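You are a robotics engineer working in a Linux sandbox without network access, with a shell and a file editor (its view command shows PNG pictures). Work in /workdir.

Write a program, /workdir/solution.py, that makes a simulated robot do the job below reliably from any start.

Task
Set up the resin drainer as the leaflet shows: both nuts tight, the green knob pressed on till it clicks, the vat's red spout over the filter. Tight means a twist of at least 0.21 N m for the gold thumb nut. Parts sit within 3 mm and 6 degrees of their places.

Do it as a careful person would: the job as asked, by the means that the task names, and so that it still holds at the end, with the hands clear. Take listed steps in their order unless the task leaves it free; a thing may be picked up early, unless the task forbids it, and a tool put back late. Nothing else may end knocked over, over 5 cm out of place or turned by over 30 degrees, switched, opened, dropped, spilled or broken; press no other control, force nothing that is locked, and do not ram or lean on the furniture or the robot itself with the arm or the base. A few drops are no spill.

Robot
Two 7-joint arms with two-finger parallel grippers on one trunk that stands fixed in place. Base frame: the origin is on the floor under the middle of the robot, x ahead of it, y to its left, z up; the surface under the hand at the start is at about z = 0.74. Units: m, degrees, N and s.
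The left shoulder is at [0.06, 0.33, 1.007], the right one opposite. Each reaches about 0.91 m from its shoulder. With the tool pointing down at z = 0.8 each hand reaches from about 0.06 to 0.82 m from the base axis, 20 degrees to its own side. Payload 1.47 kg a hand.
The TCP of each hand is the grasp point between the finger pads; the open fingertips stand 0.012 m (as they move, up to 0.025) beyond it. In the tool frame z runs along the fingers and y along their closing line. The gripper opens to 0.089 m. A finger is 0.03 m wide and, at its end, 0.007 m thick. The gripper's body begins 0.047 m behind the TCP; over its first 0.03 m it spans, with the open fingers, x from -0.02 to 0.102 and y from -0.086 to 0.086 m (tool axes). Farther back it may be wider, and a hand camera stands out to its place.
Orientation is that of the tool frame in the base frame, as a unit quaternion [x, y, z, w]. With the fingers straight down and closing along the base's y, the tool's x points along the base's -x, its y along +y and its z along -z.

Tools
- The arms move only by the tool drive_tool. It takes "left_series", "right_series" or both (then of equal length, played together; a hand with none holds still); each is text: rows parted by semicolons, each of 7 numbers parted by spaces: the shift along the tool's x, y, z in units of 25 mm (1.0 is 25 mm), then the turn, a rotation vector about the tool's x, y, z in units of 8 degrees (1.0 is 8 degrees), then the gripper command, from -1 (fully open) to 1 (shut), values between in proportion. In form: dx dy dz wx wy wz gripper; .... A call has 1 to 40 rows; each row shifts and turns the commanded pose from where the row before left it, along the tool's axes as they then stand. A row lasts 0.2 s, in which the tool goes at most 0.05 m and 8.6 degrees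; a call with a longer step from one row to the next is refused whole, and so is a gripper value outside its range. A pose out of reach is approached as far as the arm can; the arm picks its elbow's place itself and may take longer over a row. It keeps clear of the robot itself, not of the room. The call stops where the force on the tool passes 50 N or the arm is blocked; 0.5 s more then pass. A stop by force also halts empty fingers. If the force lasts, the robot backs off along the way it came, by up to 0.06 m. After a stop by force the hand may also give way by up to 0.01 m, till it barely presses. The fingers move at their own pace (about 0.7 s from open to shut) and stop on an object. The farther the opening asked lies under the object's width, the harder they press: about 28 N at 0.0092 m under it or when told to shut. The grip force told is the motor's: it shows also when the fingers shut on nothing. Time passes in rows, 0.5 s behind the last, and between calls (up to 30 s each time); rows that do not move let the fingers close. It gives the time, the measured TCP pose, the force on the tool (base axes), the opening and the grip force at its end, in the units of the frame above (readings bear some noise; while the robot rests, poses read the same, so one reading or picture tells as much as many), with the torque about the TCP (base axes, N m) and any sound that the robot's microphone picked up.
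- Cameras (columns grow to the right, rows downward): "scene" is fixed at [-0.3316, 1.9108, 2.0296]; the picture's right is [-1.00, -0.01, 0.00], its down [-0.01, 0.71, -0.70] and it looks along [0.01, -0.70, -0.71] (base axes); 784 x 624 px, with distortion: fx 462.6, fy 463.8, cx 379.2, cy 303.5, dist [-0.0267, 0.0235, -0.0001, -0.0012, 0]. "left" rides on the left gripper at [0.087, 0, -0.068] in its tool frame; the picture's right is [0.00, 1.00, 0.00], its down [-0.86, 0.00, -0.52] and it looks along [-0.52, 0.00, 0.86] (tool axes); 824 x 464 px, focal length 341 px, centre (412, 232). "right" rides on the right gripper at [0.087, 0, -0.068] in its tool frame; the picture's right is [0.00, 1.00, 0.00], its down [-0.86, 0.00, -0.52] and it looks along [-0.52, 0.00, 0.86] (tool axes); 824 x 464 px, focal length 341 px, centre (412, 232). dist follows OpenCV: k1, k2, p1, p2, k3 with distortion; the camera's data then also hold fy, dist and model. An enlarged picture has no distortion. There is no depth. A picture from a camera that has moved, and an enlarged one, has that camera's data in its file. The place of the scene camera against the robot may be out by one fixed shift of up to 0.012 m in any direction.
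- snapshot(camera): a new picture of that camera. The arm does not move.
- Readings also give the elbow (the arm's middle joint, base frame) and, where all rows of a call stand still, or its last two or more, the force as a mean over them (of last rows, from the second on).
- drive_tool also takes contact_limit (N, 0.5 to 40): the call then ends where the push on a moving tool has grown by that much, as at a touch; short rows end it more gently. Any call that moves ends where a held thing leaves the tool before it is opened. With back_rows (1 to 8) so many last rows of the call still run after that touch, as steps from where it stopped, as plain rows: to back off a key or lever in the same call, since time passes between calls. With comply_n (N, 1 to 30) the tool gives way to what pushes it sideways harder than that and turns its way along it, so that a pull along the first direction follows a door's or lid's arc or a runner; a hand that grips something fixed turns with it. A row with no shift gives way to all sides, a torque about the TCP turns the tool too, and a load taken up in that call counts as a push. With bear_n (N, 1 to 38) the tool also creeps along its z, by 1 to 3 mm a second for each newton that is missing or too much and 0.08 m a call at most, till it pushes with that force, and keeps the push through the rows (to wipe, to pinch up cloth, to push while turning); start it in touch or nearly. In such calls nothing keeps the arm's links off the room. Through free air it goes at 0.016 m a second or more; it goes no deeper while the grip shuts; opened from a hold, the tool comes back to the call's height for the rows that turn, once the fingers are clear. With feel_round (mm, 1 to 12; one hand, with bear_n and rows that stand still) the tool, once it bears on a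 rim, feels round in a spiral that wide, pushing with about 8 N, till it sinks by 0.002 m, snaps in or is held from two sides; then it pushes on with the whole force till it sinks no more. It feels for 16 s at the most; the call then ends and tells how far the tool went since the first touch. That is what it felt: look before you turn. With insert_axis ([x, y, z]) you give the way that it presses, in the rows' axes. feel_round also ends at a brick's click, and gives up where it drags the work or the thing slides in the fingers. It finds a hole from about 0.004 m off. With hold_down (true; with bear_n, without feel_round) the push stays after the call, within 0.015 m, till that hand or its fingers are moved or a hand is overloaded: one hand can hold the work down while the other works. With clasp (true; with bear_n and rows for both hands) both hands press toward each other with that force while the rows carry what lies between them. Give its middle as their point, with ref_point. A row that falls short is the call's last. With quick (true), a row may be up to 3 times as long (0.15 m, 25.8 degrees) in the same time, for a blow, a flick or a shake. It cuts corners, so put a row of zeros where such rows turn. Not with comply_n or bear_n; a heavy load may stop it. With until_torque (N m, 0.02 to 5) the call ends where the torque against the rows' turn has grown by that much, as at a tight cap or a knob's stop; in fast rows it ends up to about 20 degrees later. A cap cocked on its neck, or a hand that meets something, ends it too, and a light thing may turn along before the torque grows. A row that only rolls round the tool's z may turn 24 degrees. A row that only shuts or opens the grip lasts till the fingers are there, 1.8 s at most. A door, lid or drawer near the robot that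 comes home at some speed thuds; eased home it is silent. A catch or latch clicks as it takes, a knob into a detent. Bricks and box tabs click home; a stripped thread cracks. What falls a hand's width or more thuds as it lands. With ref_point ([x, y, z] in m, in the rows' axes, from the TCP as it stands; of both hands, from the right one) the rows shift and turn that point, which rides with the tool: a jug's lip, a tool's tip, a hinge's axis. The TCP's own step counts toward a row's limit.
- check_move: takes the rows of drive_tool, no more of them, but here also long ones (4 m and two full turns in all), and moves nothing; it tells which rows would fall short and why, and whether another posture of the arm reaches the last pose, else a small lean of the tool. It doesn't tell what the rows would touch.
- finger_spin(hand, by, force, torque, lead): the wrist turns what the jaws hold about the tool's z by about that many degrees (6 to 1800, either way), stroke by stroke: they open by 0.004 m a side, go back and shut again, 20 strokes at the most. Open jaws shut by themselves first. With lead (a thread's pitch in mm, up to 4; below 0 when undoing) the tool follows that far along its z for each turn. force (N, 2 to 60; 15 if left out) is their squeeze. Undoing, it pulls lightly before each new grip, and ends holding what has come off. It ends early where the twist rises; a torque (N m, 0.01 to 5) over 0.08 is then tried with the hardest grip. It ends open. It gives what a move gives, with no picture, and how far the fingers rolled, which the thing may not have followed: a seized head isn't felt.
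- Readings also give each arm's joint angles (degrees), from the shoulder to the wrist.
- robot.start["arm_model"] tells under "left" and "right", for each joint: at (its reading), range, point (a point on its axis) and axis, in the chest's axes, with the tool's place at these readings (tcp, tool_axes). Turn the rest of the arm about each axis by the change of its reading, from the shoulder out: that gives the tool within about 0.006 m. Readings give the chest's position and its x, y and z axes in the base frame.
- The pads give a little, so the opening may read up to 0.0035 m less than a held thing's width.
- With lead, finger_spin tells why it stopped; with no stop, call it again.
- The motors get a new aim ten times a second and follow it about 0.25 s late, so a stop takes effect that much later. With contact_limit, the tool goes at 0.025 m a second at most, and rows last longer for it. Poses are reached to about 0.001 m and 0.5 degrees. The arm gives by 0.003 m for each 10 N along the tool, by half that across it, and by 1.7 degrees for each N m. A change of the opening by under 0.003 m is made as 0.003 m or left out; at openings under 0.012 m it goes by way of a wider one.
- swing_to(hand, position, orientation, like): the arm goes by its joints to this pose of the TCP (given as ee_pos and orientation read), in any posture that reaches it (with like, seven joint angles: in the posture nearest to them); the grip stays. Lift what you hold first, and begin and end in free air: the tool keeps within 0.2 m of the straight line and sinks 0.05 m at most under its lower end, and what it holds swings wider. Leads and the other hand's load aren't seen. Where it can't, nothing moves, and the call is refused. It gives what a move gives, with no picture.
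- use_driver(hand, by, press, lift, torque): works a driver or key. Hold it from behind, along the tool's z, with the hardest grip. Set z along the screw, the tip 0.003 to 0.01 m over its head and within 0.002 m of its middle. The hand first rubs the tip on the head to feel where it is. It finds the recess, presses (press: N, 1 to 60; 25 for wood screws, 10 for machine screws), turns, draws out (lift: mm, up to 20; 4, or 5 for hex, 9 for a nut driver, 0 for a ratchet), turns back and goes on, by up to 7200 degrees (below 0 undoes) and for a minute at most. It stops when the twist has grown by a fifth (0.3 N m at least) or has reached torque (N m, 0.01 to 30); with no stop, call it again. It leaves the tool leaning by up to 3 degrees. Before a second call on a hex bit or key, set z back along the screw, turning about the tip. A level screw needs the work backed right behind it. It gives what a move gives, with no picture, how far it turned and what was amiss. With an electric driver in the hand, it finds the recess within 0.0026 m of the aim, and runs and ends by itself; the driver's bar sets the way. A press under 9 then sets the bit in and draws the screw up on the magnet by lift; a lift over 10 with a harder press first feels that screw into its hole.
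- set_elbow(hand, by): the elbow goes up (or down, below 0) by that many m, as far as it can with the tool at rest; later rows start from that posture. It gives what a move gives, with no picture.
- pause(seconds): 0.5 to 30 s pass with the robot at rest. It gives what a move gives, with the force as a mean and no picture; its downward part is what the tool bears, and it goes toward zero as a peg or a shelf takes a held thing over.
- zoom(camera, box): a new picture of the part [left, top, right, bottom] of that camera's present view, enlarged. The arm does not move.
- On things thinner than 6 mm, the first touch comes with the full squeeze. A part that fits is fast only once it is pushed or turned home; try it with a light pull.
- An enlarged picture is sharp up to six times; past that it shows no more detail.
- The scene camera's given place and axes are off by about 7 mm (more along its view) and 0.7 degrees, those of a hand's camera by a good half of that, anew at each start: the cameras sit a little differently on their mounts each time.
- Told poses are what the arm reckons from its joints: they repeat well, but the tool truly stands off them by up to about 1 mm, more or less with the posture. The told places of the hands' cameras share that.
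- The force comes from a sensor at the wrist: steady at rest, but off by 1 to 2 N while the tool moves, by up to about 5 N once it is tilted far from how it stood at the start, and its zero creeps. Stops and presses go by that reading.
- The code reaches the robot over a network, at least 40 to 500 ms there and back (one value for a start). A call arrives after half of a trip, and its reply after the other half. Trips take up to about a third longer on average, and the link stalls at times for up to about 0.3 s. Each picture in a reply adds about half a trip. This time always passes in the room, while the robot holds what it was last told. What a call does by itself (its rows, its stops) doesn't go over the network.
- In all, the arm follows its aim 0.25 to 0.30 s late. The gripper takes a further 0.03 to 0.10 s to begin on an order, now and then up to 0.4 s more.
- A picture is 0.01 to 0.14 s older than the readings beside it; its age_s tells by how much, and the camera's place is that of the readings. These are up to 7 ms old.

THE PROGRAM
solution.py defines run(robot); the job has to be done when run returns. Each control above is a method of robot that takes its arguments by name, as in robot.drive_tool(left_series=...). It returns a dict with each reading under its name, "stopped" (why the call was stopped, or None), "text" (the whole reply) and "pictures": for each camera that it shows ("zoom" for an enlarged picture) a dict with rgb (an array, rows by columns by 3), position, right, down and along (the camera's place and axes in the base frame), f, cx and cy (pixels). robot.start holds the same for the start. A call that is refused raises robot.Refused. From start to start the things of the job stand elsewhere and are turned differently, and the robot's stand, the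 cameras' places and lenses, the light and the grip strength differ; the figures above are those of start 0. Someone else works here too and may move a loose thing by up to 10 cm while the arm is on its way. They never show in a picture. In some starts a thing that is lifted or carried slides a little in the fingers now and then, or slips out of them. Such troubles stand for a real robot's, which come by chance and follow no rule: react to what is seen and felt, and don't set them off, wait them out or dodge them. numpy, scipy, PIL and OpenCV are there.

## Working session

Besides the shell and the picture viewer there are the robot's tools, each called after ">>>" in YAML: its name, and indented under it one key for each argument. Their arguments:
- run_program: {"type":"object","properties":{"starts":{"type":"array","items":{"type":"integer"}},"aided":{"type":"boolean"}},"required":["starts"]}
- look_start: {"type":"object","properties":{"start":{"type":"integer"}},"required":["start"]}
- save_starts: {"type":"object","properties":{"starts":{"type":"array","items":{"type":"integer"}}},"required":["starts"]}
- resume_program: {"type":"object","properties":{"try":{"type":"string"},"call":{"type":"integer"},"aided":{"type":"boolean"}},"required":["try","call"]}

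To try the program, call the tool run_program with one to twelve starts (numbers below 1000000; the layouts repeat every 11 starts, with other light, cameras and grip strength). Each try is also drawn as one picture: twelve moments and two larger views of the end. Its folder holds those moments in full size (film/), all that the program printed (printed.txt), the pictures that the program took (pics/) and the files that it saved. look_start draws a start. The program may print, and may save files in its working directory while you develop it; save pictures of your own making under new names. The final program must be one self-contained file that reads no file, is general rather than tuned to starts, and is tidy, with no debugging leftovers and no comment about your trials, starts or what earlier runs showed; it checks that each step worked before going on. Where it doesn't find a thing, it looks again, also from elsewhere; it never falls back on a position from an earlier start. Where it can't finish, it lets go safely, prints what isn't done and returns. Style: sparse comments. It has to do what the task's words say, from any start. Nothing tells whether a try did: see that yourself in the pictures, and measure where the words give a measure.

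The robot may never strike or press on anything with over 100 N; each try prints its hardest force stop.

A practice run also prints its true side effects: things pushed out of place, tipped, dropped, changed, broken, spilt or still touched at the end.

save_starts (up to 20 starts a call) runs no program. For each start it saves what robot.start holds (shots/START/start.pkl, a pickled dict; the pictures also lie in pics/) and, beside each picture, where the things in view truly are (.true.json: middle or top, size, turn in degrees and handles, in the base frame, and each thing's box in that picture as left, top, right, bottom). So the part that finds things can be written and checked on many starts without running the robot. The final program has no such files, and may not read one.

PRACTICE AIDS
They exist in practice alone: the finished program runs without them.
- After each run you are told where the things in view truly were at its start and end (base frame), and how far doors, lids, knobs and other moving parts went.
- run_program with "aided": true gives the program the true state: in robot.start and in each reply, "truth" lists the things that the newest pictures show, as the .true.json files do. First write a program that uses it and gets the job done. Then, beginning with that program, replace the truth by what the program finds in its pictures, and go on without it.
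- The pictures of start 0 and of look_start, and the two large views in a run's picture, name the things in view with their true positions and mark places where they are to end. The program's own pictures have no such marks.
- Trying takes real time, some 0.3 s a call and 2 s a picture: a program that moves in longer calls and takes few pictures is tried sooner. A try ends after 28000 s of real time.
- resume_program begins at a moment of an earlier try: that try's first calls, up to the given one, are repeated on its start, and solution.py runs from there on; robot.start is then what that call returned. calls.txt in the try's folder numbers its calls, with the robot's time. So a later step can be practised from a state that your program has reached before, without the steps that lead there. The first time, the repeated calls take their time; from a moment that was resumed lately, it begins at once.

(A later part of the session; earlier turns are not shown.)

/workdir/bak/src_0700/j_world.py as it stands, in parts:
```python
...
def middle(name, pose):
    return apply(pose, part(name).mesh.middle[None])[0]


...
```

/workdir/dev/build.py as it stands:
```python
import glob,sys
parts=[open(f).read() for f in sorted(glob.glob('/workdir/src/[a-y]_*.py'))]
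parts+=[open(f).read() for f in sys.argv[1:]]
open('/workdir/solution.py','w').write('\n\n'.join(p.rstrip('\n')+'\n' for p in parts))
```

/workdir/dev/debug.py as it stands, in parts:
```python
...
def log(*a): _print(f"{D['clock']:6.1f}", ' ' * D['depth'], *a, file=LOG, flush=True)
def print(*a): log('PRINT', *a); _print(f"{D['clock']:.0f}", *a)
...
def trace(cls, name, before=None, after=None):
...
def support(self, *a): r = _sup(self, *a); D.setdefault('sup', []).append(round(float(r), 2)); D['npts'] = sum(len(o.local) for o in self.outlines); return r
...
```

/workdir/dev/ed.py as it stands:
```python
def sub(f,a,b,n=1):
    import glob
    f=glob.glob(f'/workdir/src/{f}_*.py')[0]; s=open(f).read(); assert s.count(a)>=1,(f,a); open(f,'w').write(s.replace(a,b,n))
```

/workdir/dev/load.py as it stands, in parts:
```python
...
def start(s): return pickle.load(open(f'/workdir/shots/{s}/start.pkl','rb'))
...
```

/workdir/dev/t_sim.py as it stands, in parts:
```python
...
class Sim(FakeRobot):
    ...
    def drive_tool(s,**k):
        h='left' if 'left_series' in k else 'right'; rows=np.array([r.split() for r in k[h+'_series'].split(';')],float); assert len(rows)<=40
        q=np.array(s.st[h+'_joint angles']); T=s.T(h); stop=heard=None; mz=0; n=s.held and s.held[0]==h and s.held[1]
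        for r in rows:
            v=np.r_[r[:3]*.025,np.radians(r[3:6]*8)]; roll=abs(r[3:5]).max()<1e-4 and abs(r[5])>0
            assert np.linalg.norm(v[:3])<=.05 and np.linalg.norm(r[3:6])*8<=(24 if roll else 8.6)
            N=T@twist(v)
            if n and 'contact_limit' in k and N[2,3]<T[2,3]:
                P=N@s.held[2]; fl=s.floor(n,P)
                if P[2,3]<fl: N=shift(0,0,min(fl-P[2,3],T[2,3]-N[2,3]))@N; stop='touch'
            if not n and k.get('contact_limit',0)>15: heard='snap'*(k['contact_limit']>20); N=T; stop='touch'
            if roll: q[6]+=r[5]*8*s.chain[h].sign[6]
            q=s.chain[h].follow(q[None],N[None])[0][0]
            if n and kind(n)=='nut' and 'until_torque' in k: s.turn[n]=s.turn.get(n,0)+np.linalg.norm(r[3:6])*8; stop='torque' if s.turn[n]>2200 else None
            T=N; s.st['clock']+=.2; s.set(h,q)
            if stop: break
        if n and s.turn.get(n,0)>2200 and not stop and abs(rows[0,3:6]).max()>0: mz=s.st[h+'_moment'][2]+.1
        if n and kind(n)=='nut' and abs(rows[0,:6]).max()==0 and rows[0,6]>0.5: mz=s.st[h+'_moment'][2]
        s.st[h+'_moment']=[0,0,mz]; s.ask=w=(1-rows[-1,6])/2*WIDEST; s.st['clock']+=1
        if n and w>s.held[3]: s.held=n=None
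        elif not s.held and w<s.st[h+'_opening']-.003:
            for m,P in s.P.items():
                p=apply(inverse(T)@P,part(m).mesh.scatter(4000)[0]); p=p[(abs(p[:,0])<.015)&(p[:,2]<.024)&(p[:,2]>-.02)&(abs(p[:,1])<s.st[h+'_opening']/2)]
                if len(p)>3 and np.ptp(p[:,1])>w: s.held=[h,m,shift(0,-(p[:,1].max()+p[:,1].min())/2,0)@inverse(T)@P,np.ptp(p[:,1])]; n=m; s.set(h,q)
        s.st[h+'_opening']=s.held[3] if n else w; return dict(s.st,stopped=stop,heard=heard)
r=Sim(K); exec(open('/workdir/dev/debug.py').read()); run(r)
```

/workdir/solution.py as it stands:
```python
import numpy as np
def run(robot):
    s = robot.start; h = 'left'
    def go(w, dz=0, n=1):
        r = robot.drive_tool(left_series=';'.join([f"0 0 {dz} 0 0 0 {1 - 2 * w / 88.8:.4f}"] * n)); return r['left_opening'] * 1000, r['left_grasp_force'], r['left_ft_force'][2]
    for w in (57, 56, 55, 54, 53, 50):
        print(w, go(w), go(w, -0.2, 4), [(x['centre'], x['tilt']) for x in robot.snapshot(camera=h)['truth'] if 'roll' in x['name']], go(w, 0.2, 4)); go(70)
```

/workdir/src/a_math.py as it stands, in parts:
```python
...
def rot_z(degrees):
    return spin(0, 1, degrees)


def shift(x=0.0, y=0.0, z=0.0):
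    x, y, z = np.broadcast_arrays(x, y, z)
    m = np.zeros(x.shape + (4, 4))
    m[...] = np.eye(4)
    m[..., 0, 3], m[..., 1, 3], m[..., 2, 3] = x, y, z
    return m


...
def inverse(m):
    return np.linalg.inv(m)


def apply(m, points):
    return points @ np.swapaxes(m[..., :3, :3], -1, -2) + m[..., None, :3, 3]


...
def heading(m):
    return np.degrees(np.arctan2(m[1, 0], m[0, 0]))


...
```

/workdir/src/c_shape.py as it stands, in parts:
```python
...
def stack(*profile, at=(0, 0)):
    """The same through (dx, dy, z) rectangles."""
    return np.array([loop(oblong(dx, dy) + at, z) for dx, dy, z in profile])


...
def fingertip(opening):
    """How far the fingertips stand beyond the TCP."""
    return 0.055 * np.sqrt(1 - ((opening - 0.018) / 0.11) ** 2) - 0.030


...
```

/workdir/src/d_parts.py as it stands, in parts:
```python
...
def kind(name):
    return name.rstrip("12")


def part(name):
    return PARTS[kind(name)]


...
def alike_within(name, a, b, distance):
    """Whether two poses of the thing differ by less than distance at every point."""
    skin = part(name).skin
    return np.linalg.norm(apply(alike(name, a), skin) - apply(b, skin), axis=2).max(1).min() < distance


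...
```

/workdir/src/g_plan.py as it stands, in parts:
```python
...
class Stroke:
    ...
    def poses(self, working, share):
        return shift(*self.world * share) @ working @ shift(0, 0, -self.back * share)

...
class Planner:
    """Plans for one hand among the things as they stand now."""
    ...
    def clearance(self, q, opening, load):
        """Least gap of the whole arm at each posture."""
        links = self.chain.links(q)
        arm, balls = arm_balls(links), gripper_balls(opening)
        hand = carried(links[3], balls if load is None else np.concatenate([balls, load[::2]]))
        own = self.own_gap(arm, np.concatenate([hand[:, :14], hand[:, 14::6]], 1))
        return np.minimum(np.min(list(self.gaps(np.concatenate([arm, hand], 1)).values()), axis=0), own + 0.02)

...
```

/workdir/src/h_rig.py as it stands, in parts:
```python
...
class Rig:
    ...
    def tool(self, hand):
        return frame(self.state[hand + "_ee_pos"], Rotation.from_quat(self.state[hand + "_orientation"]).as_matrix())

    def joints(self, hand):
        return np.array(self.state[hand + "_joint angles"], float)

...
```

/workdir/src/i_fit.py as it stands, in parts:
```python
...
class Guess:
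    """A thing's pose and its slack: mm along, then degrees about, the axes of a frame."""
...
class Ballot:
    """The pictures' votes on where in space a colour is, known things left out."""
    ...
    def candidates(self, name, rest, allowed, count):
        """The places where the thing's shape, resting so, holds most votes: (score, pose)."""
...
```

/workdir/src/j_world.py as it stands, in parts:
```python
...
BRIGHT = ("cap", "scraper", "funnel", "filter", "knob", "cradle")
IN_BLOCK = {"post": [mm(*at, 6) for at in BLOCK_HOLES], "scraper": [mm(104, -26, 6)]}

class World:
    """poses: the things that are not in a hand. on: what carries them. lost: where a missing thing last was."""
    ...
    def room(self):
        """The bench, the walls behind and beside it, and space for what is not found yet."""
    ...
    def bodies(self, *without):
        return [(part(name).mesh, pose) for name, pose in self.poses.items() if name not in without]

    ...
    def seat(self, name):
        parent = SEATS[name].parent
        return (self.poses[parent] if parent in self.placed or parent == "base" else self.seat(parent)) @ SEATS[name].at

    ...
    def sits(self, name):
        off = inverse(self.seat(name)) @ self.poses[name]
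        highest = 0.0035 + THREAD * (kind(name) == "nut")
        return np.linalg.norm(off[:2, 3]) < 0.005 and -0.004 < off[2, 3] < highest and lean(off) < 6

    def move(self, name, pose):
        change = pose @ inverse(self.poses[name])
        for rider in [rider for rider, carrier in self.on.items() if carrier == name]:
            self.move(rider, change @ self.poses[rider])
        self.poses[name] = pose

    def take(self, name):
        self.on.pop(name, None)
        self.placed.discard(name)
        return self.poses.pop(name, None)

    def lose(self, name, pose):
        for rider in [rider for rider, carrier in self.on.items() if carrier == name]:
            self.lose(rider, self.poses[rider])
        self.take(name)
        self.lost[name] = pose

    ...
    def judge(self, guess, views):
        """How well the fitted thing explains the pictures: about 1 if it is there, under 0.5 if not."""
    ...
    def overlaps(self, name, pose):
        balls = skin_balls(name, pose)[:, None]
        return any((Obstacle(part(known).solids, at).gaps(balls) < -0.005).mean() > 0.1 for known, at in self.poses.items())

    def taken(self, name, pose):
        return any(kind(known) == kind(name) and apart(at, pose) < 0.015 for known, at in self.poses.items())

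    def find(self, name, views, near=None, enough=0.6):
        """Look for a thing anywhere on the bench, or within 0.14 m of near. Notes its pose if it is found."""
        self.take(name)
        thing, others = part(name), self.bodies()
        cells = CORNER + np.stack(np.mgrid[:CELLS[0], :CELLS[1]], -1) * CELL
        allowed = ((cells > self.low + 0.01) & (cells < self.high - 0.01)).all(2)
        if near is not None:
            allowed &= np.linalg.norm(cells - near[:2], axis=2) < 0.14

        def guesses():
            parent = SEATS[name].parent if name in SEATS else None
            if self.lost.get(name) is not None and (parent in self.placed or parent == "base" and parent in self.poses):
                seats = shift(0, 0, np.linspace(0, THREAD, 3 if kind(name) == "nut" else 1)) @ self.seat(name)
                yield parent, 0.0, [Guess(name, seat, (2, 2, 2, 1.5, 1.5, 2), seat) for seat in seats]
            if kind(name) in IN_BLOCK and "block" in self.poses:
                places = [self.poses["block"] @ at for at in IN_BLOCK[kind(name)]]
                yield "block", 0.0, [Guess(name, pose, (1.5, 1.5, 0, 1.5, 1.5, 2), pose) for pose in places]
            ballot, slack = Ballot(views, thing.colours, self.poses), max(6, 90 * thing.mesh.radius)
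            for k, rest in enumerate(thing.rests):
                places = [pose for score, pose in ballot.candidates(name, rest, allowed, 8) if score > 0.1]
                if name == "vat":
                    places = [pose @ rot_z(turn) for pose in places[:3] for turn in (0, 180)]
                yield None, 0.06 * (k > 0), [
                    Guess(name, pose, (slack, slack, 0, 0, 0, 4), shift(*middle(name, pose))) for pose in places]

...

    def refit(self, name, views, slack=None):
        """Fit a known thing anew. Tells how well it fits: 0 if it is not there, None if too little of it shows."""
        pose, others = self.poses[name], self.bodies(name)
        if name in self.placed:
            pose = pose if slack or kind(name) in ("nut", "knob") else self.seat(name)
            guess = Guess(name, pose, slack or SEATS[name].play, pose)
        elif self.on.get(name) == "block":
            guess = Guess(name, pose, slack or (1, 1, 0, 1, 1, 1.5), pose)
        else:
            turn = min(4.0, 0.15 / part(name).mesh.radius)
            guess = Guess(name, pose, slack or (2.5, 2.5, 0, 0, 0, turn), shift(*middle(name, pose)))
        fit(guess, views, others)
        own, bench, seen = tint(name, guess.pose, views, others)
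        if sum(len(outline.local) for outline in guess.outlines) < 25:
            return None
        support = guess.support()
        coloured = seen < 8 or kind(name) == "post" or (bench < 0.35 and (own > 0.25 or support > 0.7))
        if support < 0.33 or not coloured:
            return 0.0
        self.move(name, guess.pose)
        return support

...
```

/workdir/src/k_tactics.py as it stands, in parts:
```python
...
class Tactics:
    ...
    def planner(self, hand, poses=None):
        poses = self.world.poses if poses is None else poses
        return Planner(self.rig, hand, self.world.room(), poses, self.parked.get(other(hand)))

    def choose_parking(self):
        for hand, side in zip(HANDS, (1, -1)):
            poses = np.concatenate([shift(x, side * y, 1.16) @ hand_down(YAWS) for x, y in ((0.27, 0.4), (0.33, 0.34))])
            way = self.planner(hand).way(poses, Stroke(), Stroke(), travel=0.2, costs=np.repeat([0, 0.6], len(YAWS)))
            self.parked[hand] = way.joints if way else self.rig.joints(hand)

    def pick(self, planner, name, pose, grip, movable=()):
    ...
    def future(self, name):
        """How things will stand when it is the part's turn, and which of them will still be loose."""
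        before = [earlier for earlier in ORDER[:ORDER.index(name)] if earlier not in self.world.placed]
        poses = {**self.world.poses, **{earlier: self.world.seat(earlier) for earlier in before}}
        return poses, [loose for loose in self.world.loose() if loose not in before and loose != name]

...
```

```bash
cd /workdir && python3 dev/lg.py /tmp/sim4/log.txt 0 60 -f | cut -c1-130 | head -50; python3 dev/lg.py /tmp/sim1/log.txt | tail -8; ps aux | grep t_sim | head
```

```text
 26.4 < find leaflet 1.16 [ 0.86 -0.23 0.87] on None
 26.4 < find cradle 1.01 [ 0.43 -0.16 0.77] on None
 26.4 < find base 0.82 [0.55 0.09 0.76] on None
 26.4 < find block 0.91 [0.63 0.37 0.76] on None
 26.4 < find vat 0.86 [ 0.7 -0.25 0.75] on None
 26.4 < find leaflet 1.14 [ 0.86 -0.23 0.87] on None
 26.4 < find cradle 1.02 [ 0.43 -0.17 0.77] on None
 26.4 < find base 0.82 [0.55 0.09 0.76] on None [2s]
 26.4 < find block 0.91 [0.63 0.36 0.76] on None
 26.4 < find vat 0.87 [ 0.7 -0.25 0.75] on None
 26.4 < find post1 0.73 [0.69 0.46 0.83] on None
 26.4 < find post2 0.00
 26.4 < find scraper 0.00
 26.4 < find funnel 0.92 [0.84 0.4 0.77] on None
 26.4 < find knob 1.11 [0.81 0.24 0.75] on None
 26.4 < find cap 1.16 [0.75 0.49 0.75] on None
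 26.4 < find filter 0.95 [0.48 0.29 0.76] on None
 26.4 < find spindle 1.05 [ 0.67 -0.06 0.81] on None
 26.4 < find roll 1.19 [0.49 0.49 0.8 ] on None
 26.4 < find bottle 0.95 [0.92 0.25 0.79] on None
 26.4 < find nut1 1.07 [ 0.75 -0.44 0.75] on None
 26.4 < find nut2 1.14 [ 0.68 -0.43 0.75] on None
 26.4 > search ==== post2
 35.4 PRINT there is no free route for the right arm
 53.4 < find post2 0.00
 53.4 PRINT the post is nowhere to be seen; trying again
 53.4 > search ==== post2
 221.8 < confirm funnel seat d[-0.1 0.2 0.4] 150.0deg
 221.8 > fetch roll r g0(0) 0.4+0.3=0.7 to [ 0.62 -0.21]
 245.0 held v60 roll [0.0 0.0] 755 d[-0.2 -2.9 0. ] 1.0deg
 250.8 < lower height 127.5 off [-0. -0.]
 262.8 < lower height 0.5 off [-0. -0.]
 266.2 < confirm roll seat d[-1.2 -0.2 0.4] 120.0deg
 266.2 > fetch filter l g6(-45) 7.9+0.9=8.8 ['post1'] to [ 0.62 -0.12]
 266.2 > fetch post1 l g0(0) 0.4+0.4=2.5 to [0.37 0.44]
agent     5488  0.0  0.0   7696  3260 ?        S    09:27   0:00 timeout 550 python3 dev/t_sim.py 1 drop:filter:1 move:roll
agent     5516  0.0  0.0   4320  2696 ?        S    09:28   0:00 grep t_sim
```

```bash
cd /workdir && cat > /tmp/e5.py <<'EOF'
exec(open('/workdir/dev/ed.py').read())
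sub('j','''                places = [self.poses["block"] @ at for at in IN_BLOCK[kind(name)]]''','''                places = [self.poses["block"] @ turn @ at for turn in rot_z([0, 180]) for at in IN_BLOCK[kind(name)]]''')
a=open('/workdir/dev/debug.py').read()
a+='''
_route = Planner.route
def route(self, goal, opening, load, seed=0):
    r = _route(self, goal, opening, load, seed)
    if r is None:
        ends = np.array([self.now, goal]); log('NOROUTE', self.hand, ends.round().tolist(), self.clearance(ends, opening, load) * 1000, self.chain.tool(ends)[:, :3, 3].tolist())
        D['nr'] = D.get('nr', 0) + 1; pickle.dump((self.hand, ends, opening, load, dict(D['job'].world.poses), D['job'].world.room(), self.mate), open(f"noroute{D['nr']}.pkl", 'wb'))
    return r
Planner.route = route
'''
open('/workdir/dev/debug.py','w').write(a)
EOF
python3 /tmp/e5.py; grep -n -B6 "no free route" /tmp/sim4/log.txt | grep -E "swing|PRINT" | cut -c1-170 | head -12; cat src/f_clear.py; sleep 120; cat /tmp/o1.txt
```

```text
36-  29.4   #18 swing r   p [ 270. -400. 1160.] F [0.0, 0.0, 0.0] M [0, 0, 0] w 88.8 0.0 q [1, -46, -10, 121, -7, 104, 31]  
37-  32.4   #19 swing l   p [ 431.4  404.1 1100. ] F [0.0, 0.0, 0.0] M [0, 0, 0] w 88.8 0.1 q [69, -25, -67, 100, -14, 102, -143]  
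38-  35.4   #21 swing l   p [ 270.  400. 1160.] F [0.0, 0.0, 0.0] M [0, 0, 0] w 88.8 0.1 q [-4, -46, -7, 121, -5, 104, -30]  
39:  35.4   PRINT there is no free route for the right arm
114- 218.4   #122 swing l   p [ 791.1  294.8 1100. ] F [0.0, 0.0, 0.0] M [0, 0, 0] w 88.8 0.1 q [20, 30, -17, 71, -15, 49, 39]  
116- 218.4  PRINT the scraper is nowhere to be seen; trying again
118- 221.4   #124 swing l   p [ 445.   397.7 1100. ] F [0.0, 0.0, 0.0] M [0, 0, 0] w 88.8 0.1 q [-80, -14, 65, 99, 4, 99, 144]  
119- 224.4   #126 swing l   p [ 270.  400. 1160.] F [0.0, 0.0, 0.0] M [0, 0, 0] w 88.8 0.1 q [-4, -46, -7, 121, -5, 104, 90]  
120: 224.4   PRINT there is no free route for the right arm
128- 242.4  PRINT the scraper is nowhere to be seen; trying again
130- 245.4   #139 swing l   p [510.5 498.7 961. ] F [0.0, 0.0, 0.0] M [0, 0, 0] w 88.8 0.1 q [42, 32, -66, 98, 4, 83, 98]  
131- 248.4   #140 swing l   p [ 409.2  408.5 1100. ] F [0.0, 0.0, 0.0] M [0, 0, 0] w 88.8 0.1 q [64, 53, -120, 100, 37, 119, 144]  
# ---------------------------------------------------------------- clearance

def gripper_balls(opening):
    """Balls (x, y, z, radius) round the gripper in the tool frame, with the margin each needs."""
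    w, tip = opening * 500, fingertip(opening) * 1000
    knee = np.array([np.interp(w, (0, 13.5, 29, 44.5), v) for v in ((41, 54, 66, 76), (-48, -52, -62, -73))])
    balls = [(x, y, z, 29) for x in (-4, 12) for y in (-28, 0, 28) for z in (-72,)]
    balls += [(0, y, z, 44) for y in (-16, 16) for z in (-100, -130)]
    balls += [(-42, 0, -103, 27), (50, 0, -112, 22), (70, 0, -100, 20), (90, 0, -86, 29)]
    for s in (1, -1):
        balls += [(x, s * (w + 3.5), tip - 3.5, 5) for x in (-11.5, -4, 4, 11.5)]
        balls += [(x, s * (w + 6.5), tip - z, 8.5) for x in (-9, 0, 9) for z in (15, 26, 37)]
        for t in (0, 1 / 3, 2 / 3, 1):
            y, z = (1 - t) * np.array([w + 8, tip - 50]) + t * knee
            balls.append((0, s * y, z, 15))
        balls.append((0, s * (knee[0] + 35) / 2, knee[1] / 2 - 45, 18))
    return np.array(balls) / 1000


ARM_BALLS = [np.array(balls) / 1000 for balls in (
    [(0, 0, 110, 80), (10, 0, 200, 75), (52, 0, 293, 95)],
    [(-55, 0, 50, 80), (-77, 0, 130, 65), (-77, 0, 200, 65), (-77, 0, 270, 75), (-77, 0, 342, 80)],
    [(-45, 0, 0, 65), (-76, 0, -25, 55), (-76, 0, 30, 55), (-76, 0, 80, 50)])]


def carried(poses, balls):
    """The balls, put at each of the poses."""
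    centres = apply(poses, balls[:, :3])
    return np.concatenate([centres, np.broadcast_to(balls[:, 3:], centres.shape[:-1] + (1,))], -1)


def arm_balls(links):
    return np.concatenate([carried(link, balls) for link, balls in zip(links, ARM_BALLS)], -2)


def ball_gaps(a, b):
    """Least gap between two sets of balls, for each leading index."""
    d = np.linalg.norm(a[..., :, None, :3] - b[..., None, :, :3], axis=-1)
    return (d - a[..., :, None, 3] - b[..., None, :, 3]).min((-1, -2))


class Obstacle:
    FAR = 0.04

    def __init__(self, solids, pose=np.eye(4)):
        self.solids = [(inverse(pose @ at), size) for at, size in solids]
        signs = np.array(np.meshgrid(*[(-1, 1)] * 3)).reshape(3, -1).T
        corners = np.concatenate([apply(pose @ at, signs * size[:3]) for at, size in solids])
        self.low, self.high = corners.min(0) - self.FAR, corners.max(0) + self.FAR

    def gaps(self, balls):
        """Least gap to each set of balls (sets by balls by 4), up to FAR."""
        near = np.ones(balls.shape[:2], bool)
        for k in range(3):
            near &= (balls[..., k] + balls[..., 3] > self.low[k]) & (balls[..., k] - balls[..., 3] < self.high[k])
        out = np.full(near.shape, self.FAR)
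        near_balls = balls[near]
        least = np.full(len(near_balls), self.FAR)
        for into, size in self.solids if len(near_balls) else ():
            x, y, z = (np.abs(apply(into, near_balls[:, :3])) - size[:3] + [size[3], size[3], 0]).T
            side = np.hypot(np.maximum(x, 0), np.maximum(y, 0)) + np.minimum(np.maximum(x, y), 0) - size[3]
            d = np.hypot(np.maximum(side, 0), np.maximum(z, 0)) + np.minimum(np.maximum(side, z), 0)
            least = np.minimum(least, d - near_balls[:, 3])
        out[near] = least
        return out.min(1)


def trunk(chains):
    """The robot's own stand."""
    solids = [drum(90, 0, 1420, (-50, 0)), box(300, 200, 1350, 1650, (0, 0)), box(260, 860, 560, 760, (30, 0))]
    return Obstacle(solids + [drum(80, 700, 1080, chain.shoulder[:2] * 1000) for chain in chains])
153 the fingers did not close properly on the vat; trying again
310 the filter has slipped out of the fingers; trying again
964 the vat can't be taken where it seems to be; trying again
973 the vat can't be taken where it seems to be; trying again
979 the vat can't be taken where it seems to be; trying again
985 the vat can't be taken where it seems to be; trying again
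991 the vat can't be taken where it seems to be; trying again
997 the vat can't be taken where it seems to be; trying again
1003 the vat can't be taken where it seems to be; trying again
1009 the vat can't be taken where it seems to be; trying again
1015 the vat can't be taken where it seems to be; trying again
1021 the vat can't be taken where it seems to be; trying again
1024 Not done: vat
```

```bash
cd /workdir && grep -n -A22 "fetch vat" /tmp/sim1/log.txt | head -60 | sed -E 's/ +/ /g; s/F \[.*\] M \[[^]]*\]//' | cut -c1-150; grep -E "> fetch|PRINT" /tmp/sim1/log.txt | sed -E 's/ +/ /g' | head -34
```

```text
165: 130.8 > fetch vat r g87(-45) 3.0+0.6=5.1 to [ 0.39 -0.19]
166- 133.8 #92 swing l p [ 543.9 233.5 1102. ]  w 64.0 0.0 q [14, -2, 3, 100, -13, 77, 24] 
167- 136.8 #93 swing l p [ 270. 400. 1160.]  w 64.0 0.0 q [-4, -46, -7, 121, -5, 104, 10] 
168- 138.0 #94 drive r 1 p [ 270. -400. 1160.]  w 28.0 0.0 q 
169- 141.0 #95 swing r p [ 655.6 -379.2 1104.9]  w 28.0 0.0 q [-3, 6, 10, 100, -44, 59, 45] 
170- 144.0 #96 swing r p [ 798.7 -100.5 824.7]  w 28.0 0.0 q [-8, 57, 30, 79, -82, 13, 58] 
171- 144.0 refit v36 vat True [0.66] 632 tint 1.00 0.00 57 d[-0.2 0.1 0. ] 0.0deg 
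172- 144.0 refit v36 knob True [0.91] 132 tint 1.00 0.00 60 d[-0.3 0.2 0. ] 0.0deg 
173- 144.0 refit v36 base True [1.0] 65 tint 1.00 0.00 4 d[-0.3 -0. 0. ] 0.1deg 
174- 146.8 #98 drive r 9 {'contact_limit': 6} p [827. -92. 795.]  w 28.0 0.0 q 
175- 146.8 refit v37 vat True [0.65] 371 tint 0.99 0.01 55 d[-0.1 -0. 0. ] 0.0deg 
176- 149.0 #100 drive r 6 {'contact_limit': 6} p [845.9 -86.4 775.2]  w 28.0 0.0 q 
177- 149.0 refit v38 vat True [0.65] 421 tint 0.99 0.02 53 d[-0.1 -0. 0. ] 0.0deg 
178- 150.2 #102 drive r 1 p [845.9 -86.4 775.2]  w 18.6 0.0 q 
179- 151.4 #103 drive r 1 p [845.9 -86.4 775.2]  w 28.0 0.0 q 
180- 153.2 #104 drive r 4 {'contact_limit': 15} p [ 798.7 -100.5 824.7]  w 28.0 0.0 q 
181- 153.2 < find vat 0.83 [ 0.9 -0.11 0.75] on None 
182- 153.2 PRINT the fingers did not close properly on the vat; trying again
183- 153.2 > install ==== spindle
184- 153.2 > fetch spindle l g4(-30) 1.6+0.4=2.0 to [ 0.62 -0.21]
185- 156.2 #106 swing r p [ 655.6 -379.2 1104.9]  w 28.0 0.0 q [-3, 6, 10, 100, -44, 59, 55] 
186- 159.2 #107 swing r p [ 270. -400. 1160.]  w 28.0 0.0 q [1, -46, -10, 121, -7, 104, 51] 
187- 160.4 #108 drive l 1 p [ 270. 400. 1160.]  w 48.0 0.0 q 
 41.4 > fetch cap l g0(0) 1.0+0.4=1.4 to [ 0.6 -0.05]
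 70.4 > fetch scraper l g0(0) 0.3+0.3=0.6 to [0.61 0. ]
 98.6 > fetch bottle l g2(-15) 0.8+0.4=1.2 to [ 0.62 -0.12]
 130.8 > fetch vat r g87(-45) 3.0+0.6=5.1 to [ 0.39 -0.19]
 153.2 PRINT the fingers did not close properly on the vat; trying again
 153.2 > fetch spindle l g4(-30) 1.6+0.4=2.0 to [ 0.62 -0.21]
 188.8 > fetch funnel l g14(-45) 3.8+0.5=4.3 to [ 0.62 -0.12]
 221.8 > fetch roll r g0(0) 0.4+0.3=0.7 to [ 0.62 -0.21]
 266.2 > fetch filter l g6(-45) 7.9+0.9=8.8 ['post1'] to [ 0.62 -0.12]
 266.2 > fetch post1 l g0(0) 0.4+0.4=2.5 to [0.37 0.44]
 291.4 > fetch filter l g6(-45) 3.1+0.9=3.9 to [ 0.62 -0.12]
 310.2 PRINT the filter has slipped out of the fingers; trying again
 319.2 > fetch filter r g3(30) 2.4+0.8=3.2 to [ 0.62 -0.12]
 353.2 > fetch knob l g4(-30) 1.9+0.4=2.3 to [ 0.62 -0.21]
 406.2 > fetch post1 l g2(-15) 0.9+0.5=1.4 to [ 0.69 -0.02]
 437.2 > fetch post2 r g6(-45) 2.5+0.5=3.0 to [ 0.7 -0.2]
 477.2 > fetch cradle r g9(-15) 1.0+0.7=1.7 to [ 0.7 -0.11]
 511.2 > fetch nut1 r g2(-15) 0.9+0.3=1.2 to [ 0.69 -0.02]
 810.8 > fetch nut2 r g3(30) 1.9+0.4=2.2 to [ 0.7 -0.2]
 963.6 PRINT the vat can't be taken where it seems to be; trying again
 972.6 PRINT the vat can't be taken where it seems to be; trying again
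 978.6 PRINT the vat can't be taken where it seems to be; trying again
 984.6 PRINT the vat can't be taken where it seems to be; trying again
 990.6 PRINT the vat can't be taken where it seems to be; trying again
 996.6 PRINT the vat can't be taken where it seems to be; trying again
1002.6 PRINT the vat can't be taken where it seems to be; trying again
1008.6 PRINT the vat can't be taken where it seems to be; trying again
1014.6 PRINT the vat can't be taken where it seems to be; trying again
1020.6 PRINT the vat can't be taken where it seems to be; trying again
1023.6 PRINT Not done: vat
```

```bash
cd /workdir && cat dev/fake.py | head -40; cat dev/t_dry.py; cat > /tmp/b.py <<'EOF'
exec(open('/workdir/dev/fake.py').read())
for k in (36,39,40,120,200):
    try: d=pickle.load(open(f'/tmp/sim1/v{k:03d}.pkl','rb'))
    except: continue
    class R: start=start(1); Refused=Exception
    rig=Rig(R); w=World(); w.poses=d['poses']; w.placed=d['placed']; w.on=d['on']; w.low=d['low']; w.high=d['high']; t=Tactics(rig,w); t.choose_parking()
    poses,mov=t.future('vat'); print(k,w.poses['vat'][:3,3],heading(w.poses['vat']),w.poses['leaflet'][:3,3])
    for i,g in enumerate(part('vat').grips):
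        for h in HANDS:
            p=t.pick(t.planner(h,poses),'vat',poses['vat'],g,mov)
            if p: print('  ',i,h,g.tilt,round(p.cost,1),p.blockers,p.joints.round())
EOF
OMP_NUM_THREADS=1 python3 /tmp/b.py
```

```text
exec(open('/workdir/dev/load.py').read())
class FakeRobot:
    class Refused(Exception): pass
    def __init__(s,k): s.start=start(k)
def setup(k):
    rig=Rig(FakeRobot(k)); w=World(); w.poses,_,w.low,w.high,w.on=pickle.load(open(f'/tmp/w{k}.pkl','rb'))
    t=Tactics(rig,w); t.choose_parking()
    for h in HANDS: rig.state[h+'_joint angles']=t.parked[h]
    return rig,w,t
def desc(t):
    if not t: return 'None'
    return f"{t.pick.hand[0]} g{part(t.name).grips.index(t.pick.grip)}({t.pick.grip.tilt}) {t.pick.cost:.1f}+{t.put.cost:.1f}={t.cost:.1f} {sorted(t.blockers) or ''}"
# kinematic dry run: no vision, no physics beyond seats
exec(open('/workdir/dev/fake.py').read())
import os; os.makedirs('/tmp/dry',exist_ok=True)
class Dry(FakeRobot):
    def __init__(s,k):
        s.start=start(k); s.st={a:b for a,b in s.start.items() if a!='pictures'}; s.n=0; s.turn={}
        r=Rig(s); s.chain=r.chain; s.minroom=99
        for h in HANDS: s.set(h,r.joints(h))
    def set(s,h,q):
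        T=s.chain[h].tool(q); s.st.update({h+'_joint angles':q.tolist(),h+'_ee_pos':T[:3,3].tolist(),h+'_orientation':Rotation.from_matrix(T[:3,:3]).as_quat().tolist()}); s.minroom=min(s.minroom,s.chain[h].room(q))
    def swing_to(s,hand,position,orientation,like): s.set(hand,np.array(like)); s.st['clock']+=3; return dict(s.st,stopped=None)
    def drive_tool(s,**k):
        h='left' if 'left_series' in k else 'right'; rows=np.array([r.split() for r in k[h+'_series'].split(';')],float); assert len(rows)<=40
        q=np.array(s.st[h+'_joint angles']); T=s.chain[h].tool(q); j=s.job; stop=None; heard=None; mz=0
        for r in rows:
            v=np.r_[r[:3]*.025,np.radians(r[3:6]*8)]; roll=abs(r[3:5]).max()<1e-4 and abs(r[5])>0
            assert np.linalg.norm(v[:3])<=.05 and np.linalg.norm(r[3:6])*8<=(24 if roll else 8.6)
            N=T@twist(v)
            if j.held and 'contact_limit' in k and N[2,3]<T[2,3]:
                n=j.held.name; P=N@j.held.pose; floor=s.floor(n,P)
                if P[2,3]<floor: N=shift(0,0,floor-P[2,3])@N; stop='touch'
            if not j.held and k.get('contact_limit',0)==26: heard='snap'
            if roll: q[6]+=r[5]*8*s.chain[h].sign[6]
            q,left=s.chain[h].follow(q[None],N[None]); q=q[0]; assert left[0]<.002,left
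            if 'until_torque' in k: s.turn[j.next_part()]=s.turn.get(j.next_part(),0)+np.linalg.norm(r[3:6])*8
            if s.turn.get(j.next_part(),0)>2200 and 'until_torque' in k: stop='torque'
            T=N; s.st['clock']+=.2; s.set(h,q)
            if stop: break
        if s.turn.get(j.next_part(),0)>2200 and not stop and abs(rows[0,3:6]).max()>0: mz=s.st[h+'_moment'][2]+.1
        s.st[h+'_moment']=[0,0,mz]
        w=(1-rows[-1,6])/2*WIDEST; s.st['clock']+=1
        s.st[h+'_opening']=max(w,s.width(h,T)); return dict(s.st,stopped=stop,heard=heard)
    def floor(s,n,P):
        w=s.job.world
        if np.linalg.norm((P-w.seat(n))[:2,3])<.01 and all(u in w.placed or u=='base' for u in w.under(n)): return w.entry(n)[2,3]
        return P[2,3]-apply(P,part(n).mesh.points)[:,2].min()+BENCH
    def width(s,h,T):
        j=s.job
        if j.held and j.held.hand==h: return j.held.grip.width
        g=getattr(j,'gw',None)
        return g[1] if g and np.linalg.norm(g[0]-T[:3,3])<.025 else 0
class V: pass
def survey_(self):
    w=self.world; w.poses,_,w.low,w.high,w.on=pickle.load(open(f'/tmp/w{K}.pkl','rb')); self.tactics.choose_parking(); self.rig.robot.job=self
Worker.survey=survey_; Worker.look=lambda *a,**k:None; Worker.picture=lambda *a,**k:None; World.refit=lambda *a,**k:True
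_reach=Worker.reach
def reach(self,name,way): self.gw=(way.pose[:3,3],way.grip.width); return _reach(self,name,way)
Worker.reach=reach
_fetch=Job.fetch
def fetch(self,t,*a):
    if t.cost>4 or a: print('   ',t.name,desc(t),t.goal[:2,3].round(2),flush=True)
    return _fetch(self,t,*a)
Job.fetch=fetch
for K in map(int,sys.argv[1:]):
    t0=time.time(); r=Dry(K); print('==',K); run(r); print('   clock',round(r.st['clock']),'cpu',round(time.time()-t0),'room',round(r.minroom),flush=True)
36 [ 0.903 -0.111  0.74 ] -73.57284782239581 [ 0.882 -0.462  0.74 ]
39 [ 0.902 -0.108  0.768] 106.41226192564656 [ 0.882 -0.462  0.74 ]
40 [ 0.902 -0.108  0.768] 106.41226192564656 [ 0.882 -0.462  0.74 ]
120 [ 0.902 -0.108  0.768] 106.35802546276999 [ 0.882 -0.462  0.74 ]
```

```bash
cd /workdir && cat > /tmp/e6.py <<'EOF'
exec(open('/workdir/dev/ed.py').read())
a=open('/workdir/src/j_world.py').read()
i=a.index("    def find(self");j=a.index("    def refit(self")
a=a[:i]+'''    def guesses(self, name, views, near):
        """Groups of places to try a thing at, the likeliest first: (what would carry it, handicap, guesses)."""
        thing, last = part(name), self.lost.get(name)
        parent = SEATS[name].parent if name in SEATS else None
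        if last is not None and (parent in self.placed or parent == "base" and parent in self.poses):
            seats = shift(0, 0, np.linspace(0, THREAD, 3 if kind(name) == "nut" else 1)) @ self.seat(name)
            yield parent, 0.0, [Guess(name, seat, (2, 2, 2, 1.5, 1.5, 2), seat) for seat in seats]
        if kind(name) in IN_BLOCK and "block" in self.poses:
            places = [self.poses["block"] @ turn @ at for turn in rot_z([0, 180]) for at in IN_BLOCK[kind(name)]]
            yield "block", 0.0, [Guess(name, pose, (1.5, 1.5, 0, 1.5, 1.5, 2), pose) for pose in places]
        cells = CORNER + np.stack(np.mgrid[:CELLS[0], :CELLS[1]], -1) * CELL
        allowed = ((cells > self.low + 0.01) & (cells < self.high - 0.01)).all(2)
        if near is not None:
            allowed &= np.linalg.norm(cells - near[:2], axis=2) < 0.16
        ballot, slack = Ballot(views, thing.colours, self.poses), max(6, 90 * thing.mesh.radius)
        for floor, height in FLOORS.items():
            if floor and not (name in self.fallen and floor in self.poses):
                continue
            within = allowed.copy()
            if floor:
                local = apply(inverse(self.poses[floor]), np.dstack([cells, np.zeros(CELLS)]))
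                within &= (np.abs(local[..., :2]) < part(floor).solids[0][1][:2]).all(2)
            for k, rest in enumerate(thing.rests if within.any() else ()):
                places = [pose for score, pose in ballot.candidates(name, mm(z=height) @ rest, within, 8) if score > 0.1]
                if name == "vat":
                    places = [pose @ rot_z(turn) for pose in places[:3] for turn in (0, 180)]
                handicap = 0.0 if k == 0 else 0.03 if name in self.fallen else 0.3 if kind(name) in STEADY else 0.06
                yield None, handicap, [Guess(name, pose, (slack, slack, 0, 0, 0, 4), shift(*middle(name, pose)))
                                       for pose in places]

    def find(self, name, views, near=None, enough=0.6):
        """Look for a thing anywhere on the bench, or round near. Notes its pose if it is found."""
        self.take(name)
        best, found, others = enough, None, self.bodies()
        for carrier, handicap, group in self.guesses(name, views, near):
            for guess in group:
                if best < 0.97 and (carrier or not self.overlaps(name, guess.pose)):
                    score = self.judge(fit(guess, views, others, 0.004), views) - handicap
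                    if score > best and not (carrier and self.taken(name, guess.pose)):
                        best, found = score, (guess, carrier)
            if best > (0.97 if name in self.fallen else 0.85):
                break
        if not found:
            return 0.0
        guess, self.on[name] = found
        self.poses[name] = guess.pose
        if name in self.fallen and not self.on[name]:
            askew = fit(Guess(name, guess.pose, (3, 3, 3, 6, 6, 6), shift(*middle(name, guess.pose))), views, others)
            if askew.support() > guess.support() + 0.12:
                self.poses[name] = askew.pose
        self.lost.pop(name, None)
        self.fallen.discard(name)
        if self.on[name] not in (None, "block") and self.sits(name):
            self.placed.add(name)
        return best

    def follow(self, name, views, keep=False):
        """Find a thing anew that may have left its place, and tell whether it has.

        With keep, it stays where it was unless it is seen better elsewhere."""
        old, carrier = self.poses[name], self.on.get(name)
        stays = Guess(name, old, (0, 0, 0, 0, 0, 0))
        stays.trace(views, self.bodies(name))
        score = self.judge(stays, views)
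        if self.find(name, views, middle(name, old), max(0.8, score + 0.05)):
            new, self.poses[name] = self.poses[name], old
            moved = not alike_within(name, old, new, 0.006)
            self.move(name, new if moved else old)
            return moved
        if keep or score > 0.75:
            self.poses[name], self.on[name] = old, carrier
            return False
        self.lose(name, old)
        return True

'''+a[j:]
a=a.replace('IN_BLOCK =','STEADY, FLOORS = ("cap", "knob", "nut", "vat"), {None: 0, "base": 14, "block": 34}\nIN_BLOCK =',1)
open('/workdir/src/j_world.py','w').write(a)
a=open('/workdir/dev/t_sim.py').read()
a=a.replace("(p[:,2]<.024)","(p[:,2]<fingertip(.02)-.002)")
open('/workdir/dev/t_sim.py','w').write(a)
EOF
python3 /tmp/e6.py; export OMP_NUM_THREADS=1; (timeout 570 python3 dev/t_sim.py 1 drop:filter:1 move:roll > /tmp/o1.txt 2>&1 &) ; timeout 570 python3 dev/t_sim.py 4 slide:spindle drop:nut move:base; sleep 30; cat /tmp/o1.txt
```

```text
426 the nut has slipped out of the fingers; trying again
773 The drainer is set up.
```

```bash
cd /workdir && sleep 45; cat /tmp/o1.txt; python3 dev/build.py dev/debug.py && cp solution.py bak/sol_024.py
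```

```text
(no output)
```

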